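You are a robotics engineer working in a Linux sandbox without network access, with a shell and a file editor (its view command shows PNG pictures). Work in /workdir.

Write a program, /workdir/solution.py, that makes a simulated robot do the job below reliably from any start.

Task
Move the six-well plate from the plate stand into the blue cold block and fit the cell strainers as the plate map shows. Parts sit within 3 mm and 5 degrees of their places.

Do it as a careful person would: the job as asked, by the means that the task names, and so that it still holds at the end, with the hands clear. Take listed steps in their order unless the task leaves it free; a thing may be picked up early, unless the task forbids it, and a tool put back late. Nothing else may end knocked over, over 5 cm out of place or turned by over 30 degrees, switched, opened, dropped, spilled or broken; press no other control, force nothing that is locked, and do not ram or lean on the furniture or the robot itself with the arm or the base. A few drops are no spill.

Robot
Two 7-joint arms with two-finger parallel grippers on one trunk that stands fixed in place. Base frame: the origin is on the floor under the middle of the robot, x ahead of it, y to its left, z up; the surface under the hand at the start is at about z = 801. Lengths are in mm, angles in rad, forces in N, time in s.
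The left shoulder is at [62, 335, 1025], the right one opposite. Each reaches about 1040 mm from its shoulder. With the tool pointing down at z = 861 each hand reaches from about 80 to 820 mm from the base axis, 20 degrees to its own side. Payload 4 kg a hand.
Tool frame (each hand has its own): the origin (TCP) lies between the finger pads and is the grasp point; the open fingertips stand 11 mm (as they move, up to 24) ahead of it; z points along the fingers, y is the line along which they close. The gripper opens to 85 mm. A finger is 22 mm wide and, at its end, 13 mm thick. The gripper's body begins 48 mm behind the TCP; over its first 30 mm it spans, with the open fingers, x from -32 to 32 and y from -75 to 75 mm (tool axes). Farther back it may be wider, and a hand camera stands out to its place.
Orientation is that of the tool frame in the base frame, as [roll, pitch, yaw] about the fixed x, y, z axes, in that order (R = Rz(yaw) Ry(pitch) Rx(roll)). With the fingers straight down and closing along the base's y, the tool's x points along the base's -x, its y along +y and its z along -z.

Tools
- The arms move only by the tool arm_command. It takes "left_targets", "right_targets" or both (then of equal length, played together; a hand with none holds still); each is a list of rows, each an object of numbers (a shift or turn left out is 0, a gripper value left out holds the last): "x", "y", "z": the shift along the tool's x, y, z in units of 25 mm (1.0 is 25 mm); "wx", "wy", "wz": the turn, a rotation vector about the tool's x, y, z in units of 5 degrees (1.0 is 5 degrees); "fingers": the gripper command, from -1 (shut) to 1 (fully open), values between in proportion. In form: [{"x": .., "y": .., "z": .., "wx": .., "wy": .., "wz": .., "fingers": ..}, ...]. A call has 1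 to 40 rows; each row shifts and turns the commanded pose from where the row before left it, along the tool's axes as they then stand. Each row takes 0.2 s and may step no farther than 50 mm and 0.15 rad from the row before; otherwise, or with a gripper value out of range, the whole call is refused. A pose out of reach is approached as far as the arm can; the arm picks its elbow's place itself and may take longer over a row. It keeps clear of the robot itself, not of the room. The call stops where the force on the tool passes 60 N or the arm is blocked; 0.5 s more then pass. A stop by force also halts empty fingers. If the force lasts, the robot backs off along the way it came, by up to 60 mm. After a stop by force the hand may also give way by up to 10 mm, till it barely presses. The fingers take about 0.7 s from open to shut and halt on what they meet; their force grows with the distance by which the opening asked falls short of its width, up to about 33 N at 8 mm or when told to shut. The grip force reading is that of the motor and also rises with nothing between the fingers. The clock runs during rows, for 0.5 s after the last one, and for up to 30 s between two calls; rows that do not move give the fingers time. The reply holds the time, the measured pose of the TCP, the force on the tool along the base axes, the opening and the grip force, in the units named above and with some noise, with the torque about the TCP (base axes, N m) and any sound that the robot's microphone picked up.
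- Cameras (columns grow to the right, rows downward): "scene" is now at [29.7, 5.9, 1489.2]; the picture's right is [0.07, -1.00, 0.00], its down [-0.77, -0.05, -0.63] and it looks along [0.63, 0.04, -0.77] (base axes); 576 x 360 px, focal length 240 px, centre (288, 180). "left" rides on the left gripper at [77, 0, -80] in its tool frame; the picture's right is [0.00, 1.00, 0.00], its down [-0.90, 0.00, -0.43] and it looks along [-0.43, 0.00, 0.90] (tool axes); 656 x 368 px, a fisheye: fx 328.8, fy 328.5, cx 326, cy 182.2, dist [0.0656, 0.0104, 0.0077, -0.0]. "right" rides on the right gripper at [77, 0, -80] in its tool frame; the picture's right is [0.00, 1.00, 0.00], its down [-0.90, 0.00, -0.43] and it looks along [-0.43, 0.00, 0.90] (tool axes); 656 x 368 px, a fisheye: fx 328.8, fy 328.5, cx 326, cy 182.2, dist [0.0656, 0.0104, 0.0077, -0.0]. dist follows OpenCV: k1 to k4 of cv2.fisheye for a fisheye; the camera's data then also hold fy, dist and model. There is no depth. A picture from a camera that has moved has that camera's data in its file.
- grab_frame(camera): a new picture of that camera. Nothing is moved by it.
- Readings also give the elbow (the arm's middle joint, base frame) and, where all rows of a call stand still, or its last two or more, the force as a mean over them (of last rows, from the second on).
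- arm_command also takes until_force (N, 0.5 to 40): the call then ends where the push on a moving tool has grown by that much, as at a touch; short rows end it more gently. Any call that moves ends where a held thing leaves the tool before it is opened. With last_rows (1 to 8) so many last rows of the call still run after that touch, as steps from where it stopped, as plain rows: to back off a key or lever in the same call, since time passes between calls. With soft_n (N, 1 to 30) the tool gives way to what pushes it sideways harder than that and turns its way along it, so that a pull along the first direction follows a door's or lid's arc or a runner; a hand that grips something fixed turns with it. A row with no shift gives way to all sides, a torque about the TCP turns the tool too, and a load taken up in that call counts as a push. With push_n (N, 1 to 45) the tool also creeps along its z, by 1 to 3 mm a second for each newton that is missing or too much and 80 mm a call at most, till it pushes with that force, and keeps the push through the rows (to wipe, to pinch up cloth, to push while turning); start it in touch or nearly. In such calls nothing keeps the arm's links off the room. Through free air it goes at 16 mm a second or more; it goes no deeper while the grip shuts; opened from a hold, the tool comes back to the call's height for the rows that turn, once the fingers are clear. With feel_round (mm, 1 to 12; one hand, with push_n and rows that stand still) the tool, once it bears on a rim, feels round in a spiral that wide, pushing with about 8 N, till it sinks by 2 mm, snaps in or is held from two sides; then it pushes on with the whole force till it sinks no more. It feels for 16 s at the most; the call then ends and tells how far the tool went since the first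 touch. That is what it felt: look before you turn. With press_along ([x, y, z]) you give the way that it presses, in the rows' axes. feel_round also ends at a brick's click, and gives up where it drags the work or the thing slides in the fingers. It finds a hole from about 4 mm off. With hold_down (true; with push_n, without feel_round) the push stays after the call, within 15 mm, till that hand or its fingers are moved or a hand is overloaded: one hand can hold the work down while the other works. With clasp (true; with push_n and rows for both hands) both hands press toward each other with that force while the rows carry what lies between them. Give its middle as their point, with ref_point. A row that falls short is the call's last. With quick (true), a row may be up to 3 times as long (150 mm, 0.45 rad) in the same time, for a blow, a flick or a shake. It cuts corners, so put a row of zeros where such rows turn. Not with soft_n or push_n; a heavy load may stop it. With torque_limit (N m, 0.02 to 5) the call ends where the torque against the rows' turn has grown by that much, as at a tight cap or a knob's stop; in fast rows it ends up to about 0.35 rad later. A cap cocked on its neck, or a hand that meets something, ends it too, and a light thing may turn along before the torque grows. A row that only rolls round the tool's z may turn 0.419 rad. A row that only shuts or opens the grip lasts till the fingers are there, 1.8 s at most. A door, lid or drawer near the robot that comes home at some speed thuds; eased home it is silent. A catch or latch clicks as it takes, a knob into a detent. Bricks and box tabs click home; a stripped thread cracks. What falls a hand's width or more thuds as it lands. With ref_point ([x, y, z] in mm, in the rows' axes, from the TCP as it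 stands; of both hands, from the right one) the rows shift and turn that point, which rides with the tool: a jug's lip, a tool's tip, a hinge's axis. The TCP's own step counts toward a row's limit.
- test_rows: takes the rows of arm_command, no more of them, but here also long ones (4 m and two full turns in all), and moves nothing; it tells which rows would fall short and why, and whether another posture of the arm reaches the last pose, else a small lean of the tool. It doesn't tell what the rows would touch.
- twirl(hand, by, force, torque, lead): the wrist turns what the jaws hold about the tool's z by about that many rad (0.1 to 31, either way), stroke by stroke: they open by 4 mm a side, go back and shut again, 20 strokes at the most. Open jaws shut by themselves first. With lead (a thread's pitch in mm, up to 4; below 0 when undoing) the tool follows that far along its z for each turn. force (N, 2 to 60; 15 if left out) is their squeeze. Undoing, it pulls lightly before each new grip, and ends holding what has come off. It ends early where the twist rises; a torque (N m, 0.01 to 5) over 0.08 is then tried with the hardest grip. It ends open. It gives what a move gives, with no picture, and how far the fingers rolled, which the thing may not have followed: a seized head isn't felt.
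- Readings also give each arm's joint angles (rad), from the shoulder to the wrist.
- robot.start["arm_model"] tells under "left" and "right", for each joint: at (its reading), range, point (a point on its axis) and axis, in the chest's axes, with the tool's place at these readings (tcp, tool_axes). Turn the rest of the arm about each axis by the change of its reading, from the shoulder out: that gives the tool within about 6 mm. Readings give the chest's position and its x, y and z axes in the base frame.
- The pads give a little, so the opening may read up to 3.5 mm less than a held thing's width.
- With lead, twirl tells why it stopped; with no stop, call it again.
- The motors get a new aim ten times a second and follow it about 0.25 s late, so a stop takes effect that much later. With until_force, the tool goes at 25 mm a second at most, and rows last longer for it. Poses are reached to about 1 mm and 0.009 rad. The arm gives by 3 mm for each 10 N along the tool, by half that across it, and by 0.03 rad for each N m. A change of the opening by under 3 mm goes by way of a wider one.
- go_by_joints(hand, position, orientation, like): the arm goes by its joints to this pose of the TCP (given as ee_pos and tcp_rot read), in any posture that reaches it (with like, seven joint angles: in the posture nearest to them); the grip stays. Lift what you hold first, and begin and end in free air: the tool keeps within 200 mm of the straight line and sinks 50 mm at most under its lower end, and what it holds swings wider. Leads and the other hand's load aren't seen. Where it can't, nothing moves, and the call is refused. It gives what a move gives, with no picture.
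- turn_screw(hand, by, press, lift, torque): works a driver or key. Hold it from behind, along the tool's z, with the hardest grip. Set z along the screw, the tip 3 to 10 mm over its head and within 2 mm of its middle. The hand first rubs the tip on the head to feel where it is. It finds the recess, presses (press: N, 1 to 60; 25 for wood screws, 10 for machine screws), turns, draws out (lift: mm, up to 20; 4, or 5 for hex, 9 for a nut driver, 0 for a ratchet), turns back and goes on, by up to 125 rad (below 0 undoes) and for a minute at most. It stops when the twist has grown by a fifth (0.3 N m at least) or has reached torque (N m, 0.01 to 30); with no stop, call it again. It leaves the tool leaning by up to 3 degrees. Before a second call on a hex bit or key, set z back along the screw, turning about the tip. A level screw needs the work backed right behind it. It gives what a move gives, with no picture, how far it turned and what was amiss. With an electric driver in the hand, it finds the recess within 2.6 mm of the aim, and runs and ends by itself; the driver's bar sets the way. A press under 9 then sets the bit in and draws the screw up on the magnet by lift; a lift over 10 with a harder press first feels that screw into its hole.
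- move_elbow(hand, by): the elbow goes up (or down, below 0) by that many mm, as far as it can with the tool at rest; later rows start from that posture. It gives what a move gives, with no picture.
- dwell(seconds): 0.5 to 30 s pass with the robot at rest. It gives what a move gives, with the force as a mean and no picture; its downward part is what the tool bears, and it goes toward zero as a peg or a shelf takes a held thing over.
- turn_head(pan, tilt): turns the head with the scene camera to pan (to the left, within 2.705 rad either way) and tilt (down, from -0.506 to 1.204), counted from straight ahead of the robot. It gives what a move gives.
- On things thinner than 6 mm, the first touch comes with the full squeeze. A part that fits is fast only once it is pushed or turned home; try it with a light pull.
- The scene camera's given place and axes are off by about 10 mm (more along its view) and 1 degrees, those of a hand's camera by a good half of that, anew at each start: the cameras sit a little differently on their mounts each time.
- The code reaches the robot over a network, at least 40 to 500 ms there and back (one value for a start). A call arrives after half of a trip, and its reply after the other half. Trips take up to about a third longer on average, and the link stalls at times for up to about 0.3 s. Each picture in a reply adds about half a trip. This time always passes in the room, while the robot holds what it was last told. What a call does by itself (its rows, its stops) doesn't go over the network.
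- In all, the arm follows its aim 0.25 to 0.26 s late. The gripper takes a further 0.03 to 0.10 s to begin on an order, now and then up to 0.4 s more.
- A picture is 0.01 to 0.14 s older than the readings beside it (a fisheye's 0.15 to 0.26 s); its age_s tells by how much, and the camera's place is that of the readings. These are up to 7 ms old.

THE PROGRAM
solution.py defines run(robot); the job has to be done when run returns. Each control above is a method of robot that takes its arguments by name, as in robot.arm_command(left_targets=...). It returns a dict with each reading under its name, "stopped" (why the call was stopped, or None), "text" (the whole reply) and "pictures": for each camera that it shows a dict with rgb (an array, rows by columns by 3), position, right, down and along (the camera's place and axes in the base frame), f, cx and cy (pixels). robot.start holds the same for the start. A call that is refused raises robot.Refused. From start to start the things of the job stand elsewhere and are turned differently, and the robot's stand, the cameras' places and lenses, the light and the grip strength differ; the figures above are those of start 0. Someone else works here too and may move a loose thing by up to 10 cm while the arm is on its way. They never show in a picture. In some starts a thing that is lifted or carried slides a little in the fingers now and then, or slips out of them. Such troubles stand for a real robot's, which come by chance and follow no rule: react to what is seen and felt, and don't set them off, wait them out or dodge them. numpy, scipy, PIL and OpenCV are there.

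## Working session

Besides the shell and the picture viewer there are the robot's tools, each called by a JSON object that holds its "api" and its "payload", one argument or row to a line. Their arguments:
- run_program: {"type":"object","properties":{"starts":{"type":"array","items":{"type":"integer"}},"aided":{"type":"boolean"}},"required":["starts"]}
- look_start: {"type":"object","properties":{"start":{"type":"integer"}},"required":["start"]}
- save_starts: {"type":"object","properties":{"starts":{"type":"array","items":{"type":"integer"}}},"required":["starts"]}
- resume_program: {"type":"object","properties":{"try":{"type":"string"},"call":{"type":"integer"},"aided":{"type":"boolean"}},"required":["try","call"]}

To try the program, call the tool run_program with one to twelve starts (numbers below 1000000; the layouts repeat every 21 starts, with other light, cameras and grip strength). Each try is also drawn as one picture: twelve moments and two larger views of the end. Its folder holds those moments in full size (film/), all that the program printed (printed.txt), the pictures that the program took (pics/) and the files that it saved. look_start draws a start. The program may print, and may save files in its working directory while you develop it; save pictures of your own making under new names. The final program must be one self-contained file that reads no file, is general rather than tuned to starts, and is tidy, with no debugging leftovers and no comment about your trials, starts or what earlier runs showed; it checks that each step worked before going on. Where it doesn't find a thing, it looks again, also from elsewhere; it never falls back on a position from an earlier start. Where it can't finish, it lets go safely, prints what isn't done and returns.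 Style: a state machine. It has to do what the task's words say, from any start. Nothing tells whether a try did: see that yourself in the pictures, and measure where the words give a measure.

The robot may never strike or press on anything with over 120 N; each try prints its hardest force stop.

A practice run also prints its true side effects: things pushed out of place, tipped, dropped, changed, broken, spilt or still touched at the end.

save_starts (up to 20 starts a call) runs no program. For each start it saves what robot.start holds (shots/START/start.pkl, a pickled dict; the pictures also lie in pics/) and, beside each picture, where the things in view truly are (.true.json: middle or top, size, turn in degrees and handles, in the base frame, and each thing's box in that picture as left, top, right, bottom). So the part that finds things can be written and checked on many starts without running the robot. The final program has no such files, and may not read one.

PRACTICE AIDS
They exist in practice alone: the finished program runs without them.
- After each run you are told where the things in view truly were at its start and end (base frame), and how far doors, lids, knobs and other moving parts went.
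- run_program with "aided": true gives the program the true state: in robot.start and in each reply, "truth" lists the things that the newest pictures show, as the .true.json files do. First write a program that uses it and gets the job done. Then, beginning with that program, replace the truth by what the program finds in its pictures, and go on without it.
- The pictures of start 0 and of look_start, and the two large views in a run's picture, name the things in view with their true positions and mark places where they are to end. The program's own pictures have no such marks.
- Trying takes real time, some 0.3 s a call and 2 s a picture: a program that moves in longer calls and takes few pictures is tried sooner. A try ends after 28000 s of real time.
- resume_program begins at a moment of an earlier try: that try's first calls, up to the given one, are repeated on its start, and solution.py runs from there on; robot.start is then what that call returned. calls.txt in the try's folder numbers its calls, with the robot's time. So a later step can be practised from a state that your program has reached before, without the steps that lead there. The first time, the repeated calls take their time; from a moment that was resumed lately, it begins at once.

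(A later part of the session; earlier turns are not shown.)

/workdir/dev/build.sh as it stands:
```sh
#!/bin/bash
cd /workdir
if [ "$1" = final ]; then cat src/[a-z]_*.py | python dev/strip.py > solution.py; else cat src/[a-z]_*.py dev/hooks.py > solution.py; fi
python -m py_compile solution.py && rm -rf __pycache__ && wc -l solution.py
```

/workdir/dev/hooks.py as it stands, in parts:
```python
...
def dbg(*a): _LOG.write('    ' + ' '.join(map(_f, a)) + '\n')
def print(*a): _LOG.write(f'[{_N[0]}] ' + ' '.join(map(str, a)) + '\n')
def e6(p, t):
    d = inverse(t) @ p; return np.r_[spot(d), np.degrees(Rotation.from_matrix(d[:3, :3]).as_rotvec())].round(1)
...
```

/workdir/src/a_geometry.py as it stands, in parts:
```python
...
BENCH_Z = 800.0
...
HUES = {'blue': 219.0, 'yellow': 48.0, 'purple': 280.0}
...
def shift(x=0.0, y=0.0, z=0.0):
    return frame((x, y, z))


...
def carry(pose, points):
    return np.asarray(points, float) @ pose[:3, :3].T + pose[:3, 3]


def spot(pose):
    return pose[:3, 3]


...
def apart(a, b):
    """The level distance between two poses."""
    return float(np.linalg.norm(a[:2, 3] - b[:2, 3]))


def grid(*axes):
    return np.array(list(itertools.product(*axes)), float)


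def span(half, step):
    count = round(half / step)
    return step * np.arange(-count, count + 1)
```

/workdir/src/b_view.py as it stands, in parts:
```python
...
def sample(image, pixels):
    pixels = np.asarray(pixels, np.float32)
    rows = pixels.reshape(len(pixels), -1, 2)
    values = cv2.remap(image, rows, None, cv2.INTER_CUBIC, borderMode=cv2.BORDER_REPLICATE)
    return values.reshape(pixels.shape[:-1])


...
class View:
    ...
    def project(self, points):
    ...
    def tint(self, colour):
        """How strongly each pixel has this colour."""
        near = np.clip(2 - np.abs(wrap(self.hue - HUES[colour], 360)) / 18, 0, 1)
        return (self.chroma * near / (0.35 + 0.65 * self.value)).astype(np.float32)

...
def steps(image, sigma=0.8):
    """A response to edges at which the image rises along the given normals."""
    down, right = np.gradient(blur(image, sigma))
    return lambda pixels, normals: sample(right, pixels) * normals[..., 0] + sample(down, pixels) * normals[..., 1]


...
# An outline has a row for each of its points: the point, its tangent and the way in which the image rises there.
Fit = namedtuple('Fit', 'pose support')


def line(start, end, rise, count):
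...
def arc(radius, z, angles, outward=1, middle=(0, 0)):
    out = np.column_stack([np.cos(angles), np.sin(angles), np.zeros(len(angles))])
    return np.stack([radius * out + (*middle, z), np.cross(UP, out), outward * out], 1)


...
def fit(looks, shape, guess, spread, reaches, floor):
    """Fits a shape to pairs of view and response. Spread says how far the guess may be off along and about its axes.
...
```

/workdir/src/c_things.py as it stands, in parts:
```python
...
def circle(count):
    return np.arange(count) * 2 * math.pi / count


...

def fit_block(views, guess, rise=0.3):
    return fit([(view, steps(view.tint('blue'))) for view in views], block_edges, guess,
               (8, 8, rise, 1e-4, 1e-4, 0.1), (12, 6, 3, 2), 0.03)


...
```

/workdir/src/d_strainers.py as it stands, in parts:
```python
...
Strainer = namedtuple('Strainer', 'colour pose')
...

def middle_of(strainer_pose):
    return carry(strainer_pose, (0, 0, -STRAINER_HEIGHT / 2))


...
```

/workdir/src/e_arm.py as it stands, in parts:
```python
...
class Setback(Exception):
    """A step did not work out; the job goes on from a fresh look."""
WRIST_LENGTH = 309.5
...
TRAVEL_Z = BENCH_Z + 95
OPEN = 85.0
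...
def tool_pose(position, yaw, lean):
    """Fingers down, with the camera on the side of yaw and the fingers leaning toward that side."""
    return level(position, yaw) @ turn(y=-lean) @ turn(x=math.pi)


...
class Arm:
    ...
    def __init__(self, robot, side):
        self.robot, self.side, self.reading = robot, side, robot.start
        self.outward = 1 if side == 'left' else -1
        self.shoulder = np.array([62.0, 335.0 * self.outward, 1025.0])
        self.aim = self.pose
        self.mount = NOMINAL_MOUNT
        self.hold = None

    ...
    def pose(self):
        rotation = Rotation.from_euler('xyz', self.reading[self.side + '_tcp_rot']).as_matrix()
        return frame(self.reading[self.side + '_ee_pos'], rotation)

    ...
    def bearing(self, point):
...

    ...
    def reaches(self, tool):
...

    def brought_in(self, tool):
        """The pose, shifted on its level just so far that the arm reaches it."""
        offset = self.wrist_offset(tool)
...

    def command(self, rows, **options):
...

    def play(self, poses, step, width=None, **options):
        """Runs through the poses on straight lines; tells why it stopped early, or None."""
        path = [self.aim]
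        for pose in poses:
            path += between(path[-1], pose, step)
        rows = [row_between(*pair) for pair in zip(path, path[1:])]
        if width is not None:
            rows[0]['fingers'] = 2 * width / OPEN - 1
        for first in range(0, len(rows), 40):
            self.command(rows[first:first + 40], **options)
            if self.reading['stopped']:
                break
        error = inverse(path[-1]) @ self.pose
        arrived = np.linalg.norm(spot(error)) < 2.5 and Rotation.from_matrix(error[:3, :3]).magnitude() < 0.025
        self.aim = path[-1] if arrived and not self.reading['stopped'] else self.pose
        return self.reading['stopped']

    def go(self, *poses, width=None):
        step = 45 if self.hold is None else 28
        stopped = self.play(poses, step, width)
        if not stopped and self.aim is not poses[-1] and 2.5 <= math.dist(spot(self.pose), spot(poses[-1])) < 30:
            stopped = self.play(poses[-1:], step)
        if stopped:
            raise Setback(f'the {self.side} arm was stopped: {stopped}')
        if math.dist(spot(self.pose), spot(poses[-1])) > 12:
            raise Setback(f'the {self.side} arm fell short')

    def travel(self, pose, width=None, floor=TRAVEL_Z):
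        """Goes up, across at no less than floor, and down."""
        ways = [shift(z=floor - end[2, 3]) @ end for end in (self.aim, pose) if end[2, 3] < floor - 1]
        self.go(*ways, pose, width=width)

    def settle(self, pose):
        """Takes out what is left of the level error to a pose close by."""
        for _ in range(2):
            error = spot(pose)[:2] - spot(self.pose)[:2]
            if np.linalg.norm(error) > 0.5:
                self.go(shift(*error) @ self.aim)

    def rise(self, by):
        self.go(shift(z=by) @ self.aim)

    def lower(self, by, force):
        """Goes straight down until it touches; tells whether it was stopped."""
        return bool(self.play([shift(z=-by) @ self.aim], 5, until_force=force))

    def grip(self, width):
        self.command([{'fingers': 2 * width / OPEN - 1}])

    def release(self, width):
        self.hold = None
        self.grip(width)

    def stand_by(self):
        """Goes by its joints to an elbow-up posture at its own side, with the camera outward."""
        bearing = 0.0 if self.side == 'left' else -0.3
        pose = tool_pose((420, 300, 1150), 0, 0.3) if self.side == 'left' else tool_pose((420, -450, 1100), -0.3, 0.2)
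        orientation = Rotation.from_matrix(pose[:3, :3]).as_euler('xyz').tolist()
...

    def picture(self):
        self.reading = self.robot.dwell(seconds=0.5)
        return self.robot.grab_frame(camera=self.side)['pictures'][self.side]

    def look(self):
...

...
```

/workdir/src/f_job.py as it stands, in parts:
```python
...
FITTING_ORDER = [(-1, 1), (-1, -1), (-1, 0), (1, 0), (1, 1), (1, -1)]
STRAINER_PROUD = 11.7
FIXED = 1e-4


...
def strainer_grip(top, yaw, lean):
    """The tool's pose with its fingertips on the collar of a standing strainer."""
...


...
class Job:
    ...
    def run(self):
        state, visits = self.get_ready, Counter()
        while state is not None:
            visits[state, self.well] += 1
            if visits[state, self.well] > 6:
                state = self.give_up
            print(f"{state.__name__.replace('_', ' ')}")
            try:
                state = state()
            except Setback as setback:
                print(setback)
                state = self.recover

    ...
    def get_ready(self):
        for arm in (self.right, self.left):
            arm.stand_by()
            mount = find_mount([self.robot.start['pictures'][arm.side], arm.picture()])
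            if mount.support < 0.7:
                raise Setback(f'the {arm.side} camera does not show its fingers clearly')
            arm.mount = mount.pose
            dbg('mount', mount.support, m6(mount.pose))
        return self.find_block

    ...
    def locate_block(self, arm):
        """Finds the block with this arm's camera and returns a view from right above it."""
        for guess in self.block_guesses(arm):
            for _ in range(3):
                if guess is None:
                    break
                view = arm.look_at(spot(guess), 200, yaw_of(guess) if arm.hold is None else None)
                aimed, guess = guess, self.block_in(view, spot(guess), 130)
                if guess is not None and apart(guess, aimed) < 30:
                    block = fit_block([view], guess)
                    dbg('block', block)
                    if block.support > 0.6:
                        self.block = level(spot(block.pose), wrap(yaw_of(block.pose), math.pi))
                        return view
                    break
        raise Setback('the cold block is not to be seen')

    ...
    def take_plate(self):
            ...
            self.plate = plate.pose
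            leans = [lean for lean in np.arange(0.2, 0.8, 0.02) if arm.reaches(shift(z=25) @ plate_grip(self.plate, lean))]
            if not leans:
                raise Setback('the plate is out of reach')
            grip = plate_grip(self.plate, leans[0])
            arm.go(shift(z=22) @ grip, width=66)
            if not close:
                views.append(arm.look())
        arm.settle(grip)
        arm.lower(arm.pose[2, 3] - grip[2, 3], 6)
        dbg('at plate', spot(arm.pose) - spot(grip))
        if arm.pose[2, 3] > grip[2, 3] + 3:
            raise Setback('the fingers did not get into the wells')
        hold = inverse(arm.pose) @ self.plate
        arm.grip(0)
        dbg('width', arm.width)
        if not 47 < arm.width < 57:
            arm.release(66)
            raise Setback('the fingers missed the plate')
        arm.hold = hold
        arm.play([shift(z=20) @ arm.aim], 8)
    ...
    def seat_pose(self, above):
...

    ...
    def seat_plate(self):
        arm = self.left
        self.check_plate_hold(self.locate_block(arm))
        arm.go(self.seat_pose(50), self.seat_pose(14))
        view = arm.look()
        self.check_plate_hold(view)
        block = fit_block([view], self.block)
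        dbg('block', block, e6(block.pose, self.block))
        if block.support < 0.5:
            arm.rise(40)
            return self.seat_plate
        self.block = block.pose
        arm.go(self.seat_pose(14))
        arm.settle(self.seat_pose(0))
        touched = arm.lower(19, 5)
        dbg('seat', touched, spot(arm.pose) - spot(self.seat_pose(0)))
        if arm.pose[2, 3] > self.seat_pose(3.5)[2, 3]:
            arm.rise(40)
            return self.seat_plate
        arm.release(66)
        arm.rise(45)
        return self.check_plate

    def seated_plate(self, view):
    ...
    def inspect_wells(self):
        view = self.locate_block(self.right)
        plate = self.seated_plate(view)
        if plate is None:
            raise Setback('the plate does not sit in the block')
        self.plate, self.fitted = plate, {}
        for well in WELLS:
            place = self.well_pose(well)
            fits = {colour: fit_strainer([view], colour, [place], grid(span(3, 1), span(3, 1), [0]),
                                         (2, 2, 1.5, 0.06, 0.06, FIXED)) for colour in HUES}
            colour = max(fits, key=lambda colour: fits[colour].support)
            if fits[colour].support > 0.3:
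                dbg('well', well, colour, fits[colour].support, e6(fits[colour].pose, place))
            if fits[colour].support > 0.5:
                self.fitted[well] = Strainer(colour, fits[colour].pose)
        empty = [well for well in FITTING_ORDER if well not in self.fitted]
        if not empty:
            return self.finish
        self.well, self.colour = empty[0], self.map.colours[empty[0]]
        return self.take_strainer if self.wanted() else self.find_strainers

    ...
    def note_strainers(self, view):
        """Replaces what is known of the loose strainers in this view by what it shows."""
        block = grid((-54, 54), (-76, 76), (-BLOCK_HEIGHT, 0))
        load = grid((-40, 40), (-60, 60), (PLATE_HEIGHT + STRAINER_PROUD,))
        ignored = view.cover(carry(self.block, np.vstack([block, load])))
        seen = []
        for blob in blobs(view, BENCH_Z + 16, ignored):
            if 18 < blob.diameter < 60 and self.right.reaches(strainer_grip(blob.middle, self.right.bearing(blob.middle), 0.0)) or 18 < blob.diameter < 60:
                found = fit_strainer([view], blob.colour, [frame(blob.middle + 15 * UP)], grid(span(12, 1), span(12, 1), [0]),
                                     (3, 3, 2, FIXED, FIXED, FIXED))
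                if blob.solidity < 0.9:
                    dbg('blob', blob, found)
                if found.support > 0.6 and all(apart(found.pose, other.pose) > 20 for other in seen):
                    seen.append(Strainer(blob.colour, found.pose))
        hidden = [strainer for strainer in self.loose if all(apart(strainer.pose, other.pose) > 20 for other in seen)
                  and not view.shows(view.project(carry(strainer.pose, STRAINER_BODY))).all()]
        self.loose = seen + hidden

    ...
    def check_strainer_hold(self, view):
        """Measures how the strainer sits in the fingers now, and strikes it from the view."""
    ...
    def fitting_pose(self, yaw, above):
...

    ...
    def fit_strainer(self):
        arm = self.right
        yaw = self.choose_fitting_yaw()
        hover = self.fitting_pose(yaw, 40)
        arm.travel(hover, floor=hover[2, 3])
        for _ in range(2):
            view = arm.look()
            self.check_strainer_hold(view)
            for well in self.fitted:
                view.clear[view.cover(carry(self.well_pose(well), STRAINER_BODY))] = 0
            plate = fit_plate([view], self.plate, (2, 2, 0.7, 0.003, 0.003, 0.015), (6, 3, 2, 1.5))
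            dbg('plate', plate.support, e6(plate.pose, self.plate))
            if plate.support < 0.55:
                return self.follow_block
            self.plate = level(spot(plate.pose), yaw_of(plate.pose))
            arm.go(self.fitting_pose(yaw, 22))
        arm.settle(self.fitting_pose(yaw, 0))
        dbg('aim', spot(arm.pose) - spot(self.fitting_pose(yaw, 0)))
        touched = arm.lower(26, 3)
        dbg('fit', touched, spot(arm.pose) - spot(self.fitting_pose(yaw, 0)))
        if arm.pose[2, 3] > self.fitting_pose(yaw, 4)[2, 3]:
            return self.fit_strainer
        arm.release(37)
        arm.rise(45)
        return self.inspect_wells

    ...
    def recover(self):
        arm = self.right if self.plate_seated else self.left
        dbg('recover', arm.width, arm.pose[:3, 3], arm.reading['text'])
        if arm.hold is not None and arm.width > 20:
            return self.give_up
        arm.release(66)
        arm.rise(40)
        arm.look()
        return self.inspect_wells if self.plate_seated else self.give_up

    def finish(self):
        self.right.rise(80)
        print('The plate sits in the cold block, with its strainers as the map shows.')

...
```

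View /workdir/pics/z.png

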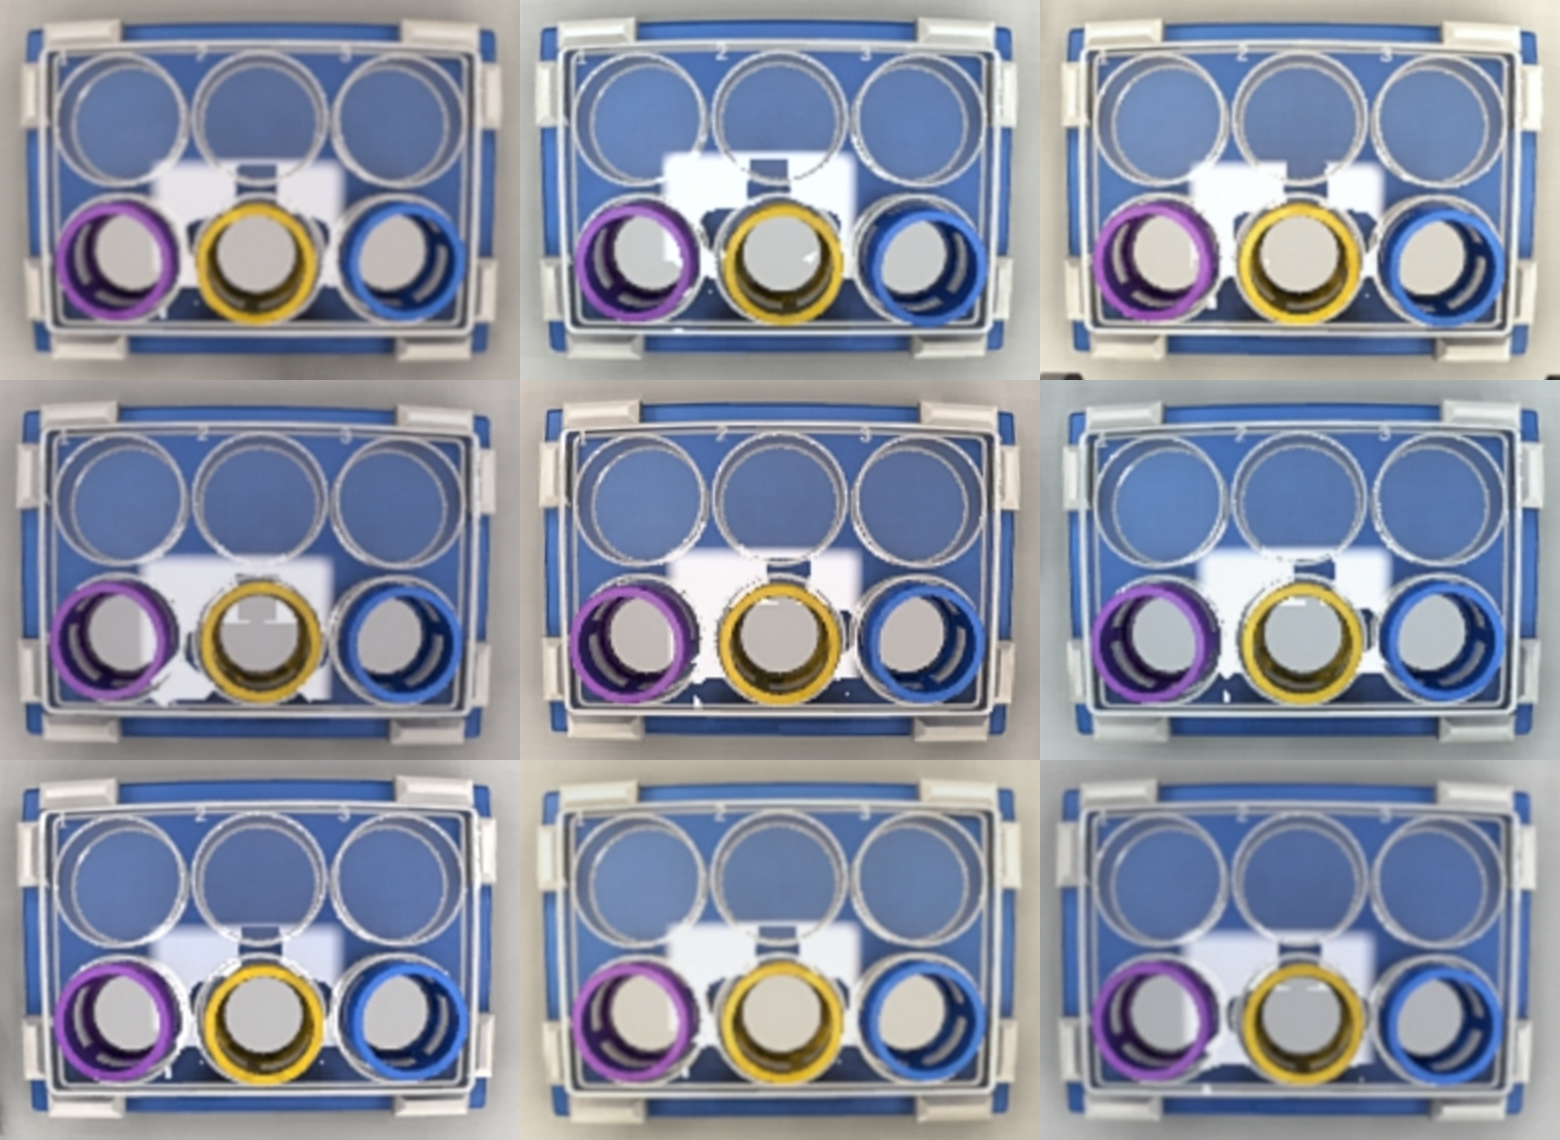

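```bash
cd /workdir; cp -r src src_v1; python - <<'E'
import re
def sub(f,a,b):
    s=open(f).read(); assert s.count(a)==1,(f,a,s.count(a)); open(f,'w').write(s.replace(a,b))
f='src/e_arm.py'
s=open(f).read()
i=s.index("    def go(self, *poses"); j=s.index("    def picture(self):")
s=s[:i]+'''    def go(self, *poses, width=None):
        step = 45 if self.hold is None else 28
        stopped = self.play(poses, step, width)
        if not stopped and 3.5 < math.dist(spot(self.pose), spot(poses[-1])) < 30:
            stopped = self.play(poses[-1:], step)
        if stopped:
            raise Setback(f'the {self.side} arm was stopped: {stopped}')
        if math.dist(spot(self.pose), spot(poses[-1])) > 12:
            raise Setback(f'the {self.side} arm fell short')

    def travel(self, pose, width=None, floor=TRAVEL_Z):
        """Goes up, across at no less than floor, and down."""
        ways = [shift(z=floor - end[2, 3]) @ end for end in (self.aim, pose) if end[2, 3] < floor - 1]
        self.go(*ways, pose, width=width)

    def rise(self, by):
        self.go(shift(z=by) @ self.aim)

    def lower(self, pose, force, beyond=0.0):
        """Feels its way down to a pose right below, going on after a mere brush; tells whether it got there."""
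        for _ in range(3):
            error = spot(pose) - spot(self.pose)
            over = shift(*error[:2]) @ self.aim
            self.play([over, shift(z=error[2] - beyond) @ over], 5, until_force=force)
            left = self.pose[2, 3] - pose[2, 3]
            dbg('lower', self.side, error, spot(self.pose) - spot(pose))
            if left < 3 or left > -error[2] - 1:
                break
        return left < 3

    def grip(self, width):
        self.command([{'fingers': 2 * width / OPEN - 1}])

    def release(self, width):
        self.hold = None
        self.grip(width)

    def swing_to(self, pose):
        """Goes by its joints, into the posture with the elbow up and the upper arm not twisted."""
        like = [self.bearing(carry(pose, (0, 0, -WRIST_LENGTH))), 0.3, 0, 1.5, 0, 1.2, 0]
        orientation = Rotation.from_matrix(pose[:3, :3]).as_euler('xyz').tolist()
        self.reading = self.robot.go_by_joints(hand=self.side, position=spot(pose).tolist(), orientation=orientation,
                                               like=like)
        self.aim = self.pose

    def untwist(self):
        """Takes out the twist that builds up in the upper arm over many moves."""
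        if abs(self.reading[self.side + '_joint angles'][2]) > 0.7:
            self.go(self.brought_in(shift(z=max(0, BENCH_Z + 220 - self.aim[2, 3])) @ self.aim))
            dbg('untwist', np.array(self.reading[self.side + '_joint angles']))
            self.swing_to(self.aim)
            dbg('untwisted', np.array(self.reading[self.side + '_joint angles']))

'''+s[j:]
s=s.replace("np.linalg.norm(spot(error)) < 2.5","np.linalg.norm(spot(error)) < 3.5")
s=s.replace('''        self.outward = 1 if side == 'left' else -1
        self.shoulder = np.array([62.0, 335.0 * self.outward, 1025.0])
''','''        self.shoulder = np.array([62.0, 335.0 if side == 'left' else -335.0, 1025.0])
''')
open(f,'w').write(s)

f='src/d_strainers.py'
sub(f,'''def middle_of(strainer_pose):''','''def strainer_in_well(view, place):
    """The strainer that stands about at this place, or None. An empty well shows the blue block through its floor."""
    if np.median(sample(view.tint('blue'), view.project(carry(place, grid(span(4, 2), span(4, 2), [-27.5]))))) > 0.25:
        return None
    rim = view.project(carry(place, arc(14.2, 0, circle(24))[:, 0]))
    tints = {colour: np.median(sample(view.tint(colour), rim)) for colour in HUES}
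    colour = max(tints, key=tints.get)
    found = fit_strainer([view], colour, [place], grid(span(3, 1), span(3, 1), [0]), (2, 2, 1.5, 0.06, 0.06, FIXED))
    dbg('well', colour, tints[colour], found.support, e6(found.pose, place))
    return Strainer(colour, found.pose) if tints[colour] > 0.3 and found.support > 0.45 else None


def middle_of(strainer_pose):''')
sub('src/b_view.py',"Fit = namedtuple('Fit', 'pose support')\n","Fit = namedtuple('Fit', 'pose support')\nFIXED = 1e-4\n")
sub('src/c_things.py',"(8, 8, rise, 1e-4, 1e-4, 0.1)","(8, 8, 0.3, FIXED, FIXED, 0.1)")
sub('src/c_things.py',"def fit_block(views, guess, rise=0.3):\n    return fit([(view, steps(view.tint('blue'))) for view in views], block_edges, guess,\n","def fit_block(view, guess):\n    return fit([(view, steps(view.tint('blue')))], block_edges, guess,\n")

f='src/f_job.py'
sub(f,"FIXED = 1e-4\n","STAND_BY = {'left': tool_pose((420, 300, 1150), 0, 0.3), 'right': tool_pose((420, -450, 1100), -0.3, 0.2)}\n")
sub(f,"arm.stand_by()","arm.swing_to(STAND_BY[arm.side])")
sub(f,"except Setback as setback:","except (Setback, self.robot.Refused) as setback:")
sub(f,"visits[state, self.well] > 6","visits[state, self.well] > 8")
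sub(f,"block = fit_block([view], guess)","block = fit_block(view, guess)")
sub(f,'''        arm.settle(grip)
        arm.lower(arm.pose[2, 3] - grip[2, 3], 6)
        dbg('at plate', spot(arm.pose) - spot(grip))
        if arm.pose[2, 3] > grip[2, 3] + 3:
''','''        if not arm.lower(grip, 6):
''')
sub(f,'''        block = fit_block([view], self.block)
        dbg('block', block, e6(block.pose, self.block))
        if block.support < 0.5:
            arm.rise(40)
            return self.seat_plate
        self.block = block.pose
        arm.go(self.seat_pose(14))
        arm.settle(self.seat_pose(0))
        touched = arm.lower(19, 5)
        dbg('seat', touched, spot(arm.pose) - spot(self.seat_pose(0)))
        if arm.pose[2, 3] > self.seat_pose(3.5)[2, 3]:
            arm.rise(40)
            return self.seat_plate
        arm.release(66)
        arm.rise(45)
        return self.check_plate
''','''        block = fit_block(view, self.block)
        dbg('block', block, e6(block.pose, self.block))
        if block.support < 0.4 or apart(block.pose, self.block) > 3.5:
            raise Setback('the cold block is no longer where it was')
        arm.go(self.seat_pose(11))
        if not arm.lower(self.seat_pose(0), 5, beyond=3):
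            raise Setback('the plate did not go down between the guides')
        arm.release(66)
        arm.rise(45)
        return self.check_plate
''')
sub(f,'''        view = self.locate_block(self.right)
        plate = self.seated_plate(view)
''','''        self.right.untwist()
        view = self.locate_block(self.right)
        plate = self.seated_plate(view)
''')
s=open(f).read()
i=s.index("            fits = {colour: fit_strainer([view], colour, [place]"); j=s.index("        empty = [well for well in FITTING_ORDER")
s=s[:i]+'''            strainer = strainer_in_well(view, place)
            if strainer is not None:
                self.fitted[well] = strainer
'''+s[j:]
open(f,'w').write(s)
sub(f,"if 18 < blob.diameter < 60 and self.right.reaches(strainer_grip(blob.middle, self.right.bearing(blob.middle), 0.0)) or 18 < blob.diameter < 60:","if 18 < blob.diameter < 60:")
sub(f,'''        arm.settle(grip)
        arm.lower(arm.pose[2, 3] - grip[2, 3], 4)
        dbg('at strainer', spot(arm.pose) - spot(grip))
        if arm.pose[2, 3] > grip[2, 3] + 3:
''','''        if not arm.lower(grip, 4):
''')
sub(f,'''        for _ in range(2):
            view = arm.look()
            self.check_strainer_hold(view)''','''        for above in (24, 17.5):
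            view = arm.look()
            self.check_strainer_hold(view)''')
sub(f,'''            arm.go(self.fitting_pose(yaw, 22))
        arm.settle(self.fitting_pose(yaw, 0))
        dbg('aim', spot(arm.pose) - spot(self.fitting_pose(yaw, 0)))
        touched = arm.lower(26, 3)
        dbg('fit', touched, spot(arm.pose) - spot(self.fitting_pose(yaw, 0)))
        if arm.pose[2, 3] > self.fitting_pose(yaw, 4)[2, 3]:
            return self.fit_strainer
''','''            arm.go(self.fitting_pose(yaw, above))
        if not arm.lower(self.fitting_pose(yaw, 0), 3, beyond=3):
            return self.fit_strainer
''')
sub(f,'''        if arm.hold is not None and arm.width > 20:
            return self.give_up
        arm.release(66)
        arm.rise(40)
        arm.look()
        return self.inspect_wells if self.plate_seated else self.give_up
''','''        if arm.hold is not None and arm.width > 20:
            arm.rise(40)
            arm.untwist()
            return self.fit_strainer if self.plate_seated else self.seat_plate
        arm.look()
        arm.release(66)
        arm.rise(40)
        arm.look()
        return self.inspect_wells if self.plate_seated else self.find_plate
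''')
E
cat > dev/dig.py <<'E'
import sys,re,glob,numpy as np
def vec(s): return np.array([float(x) for x in re.findall(r'-?\d+\.?\d*',s)])
AB={'get ready':'','find block':'B','read map':'M','study map':'M','find plate':'Fp','take plate':'Tp','carry plate':'Cp','seat plate':'Sp','check plate':'Kp','inspect wells':'I','find strainers':'F','take strainer':'T','fit strainer':'S','seat strainer':'S','finish':'.'}
for d in sorted(sum((glob.glob(f'/workdir/runs/{a}') for a in sys.argv[1:]),[])):
    L=open(d+'/log.txt').read().split('\n'); seq=[]; odd=[]; n=0; mins={}; wells=[]
    def low(k,v): mins[k]=min(mins.get(k,9),v)
    for l in L:
        m=re.match(r'\[(\d+)\] (.*)',l)
        if m:
            n=m[1]
            if m[2] in AB: seq.append(AB[m[2]])
            elif not m[2].startswith(('A1 blue, A2 yellow, A3 purple, B1 purple, B2 yellow, B3 blue','The plate sits')): seq.append(f'<{n}:{m[2][:110]}>')
            if m[2]=='inspect wells': wells=[]
            continue
        l=l.strip()
        if l.startswith('pic'): n=l.split()[1]
        if l.startswith('!!'): odd.append(l[:170])
        if l.startswith('untwisted'): seq.append('u')
        m=re.match(r'(strainer in hand|plate in hand|plate|seated plate) (\d\.\d\d) \[(.*?)\]',l)
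        if m:
            v=vec(m[3]); low(m[1],float(m[2]))
            if float(m[2])<0.6 or np.abs(v[:3]).max()>3 or np.abs(v[3:]).max()>2.5: odd.append(f'{n} '+l)
        m=re.match(r'lower \w+ \[(.*?)\] \[(.*?)\]',l)
        if m and np.abs(vec(m[2])).max()>2.5: odd.append(f'{n} '+l)
        m=re.match(r'(mount|strainer Fit.*s=)\s?(\d\.\d\d)',l)
        if m: low(m[1][:8],float(m[2]))
        m=re.match(r'well \w+ (\S+) (\d\.\d\d) \[(.*?)\]',l)
        if m and float(m[1])>.3: wells.append(vec(m[3])); low('well',float(m[2])); low('rim',float(m[1]))
        elif m: mins['empty']=max(mins.get('empty',0),float(m[1]))
    w=np.array(wells) if wells else np.zeros((1,6))
    print(d.split('/')[-1],' '.join(seq).replace('I T S','*').replace('I u T S','*u').replace('B M Fp Tp Cp Sp Kp','P'),'|',' '.join(f'{k.replace("strainer","s").replace("plate","p").replace(" ","")}={v}' for k,v in mins.items()),'| wells',len(wells),np.hypot(w[:,0],w[:,1]).max().round(1),np.hypot(w[:,3],w[:,4]).max().round(1))
    for o in odd[:12]: print('     ',re.sub(' +',' ',o))
E
dev/build.sh
```

```text
1140 solution.py
```

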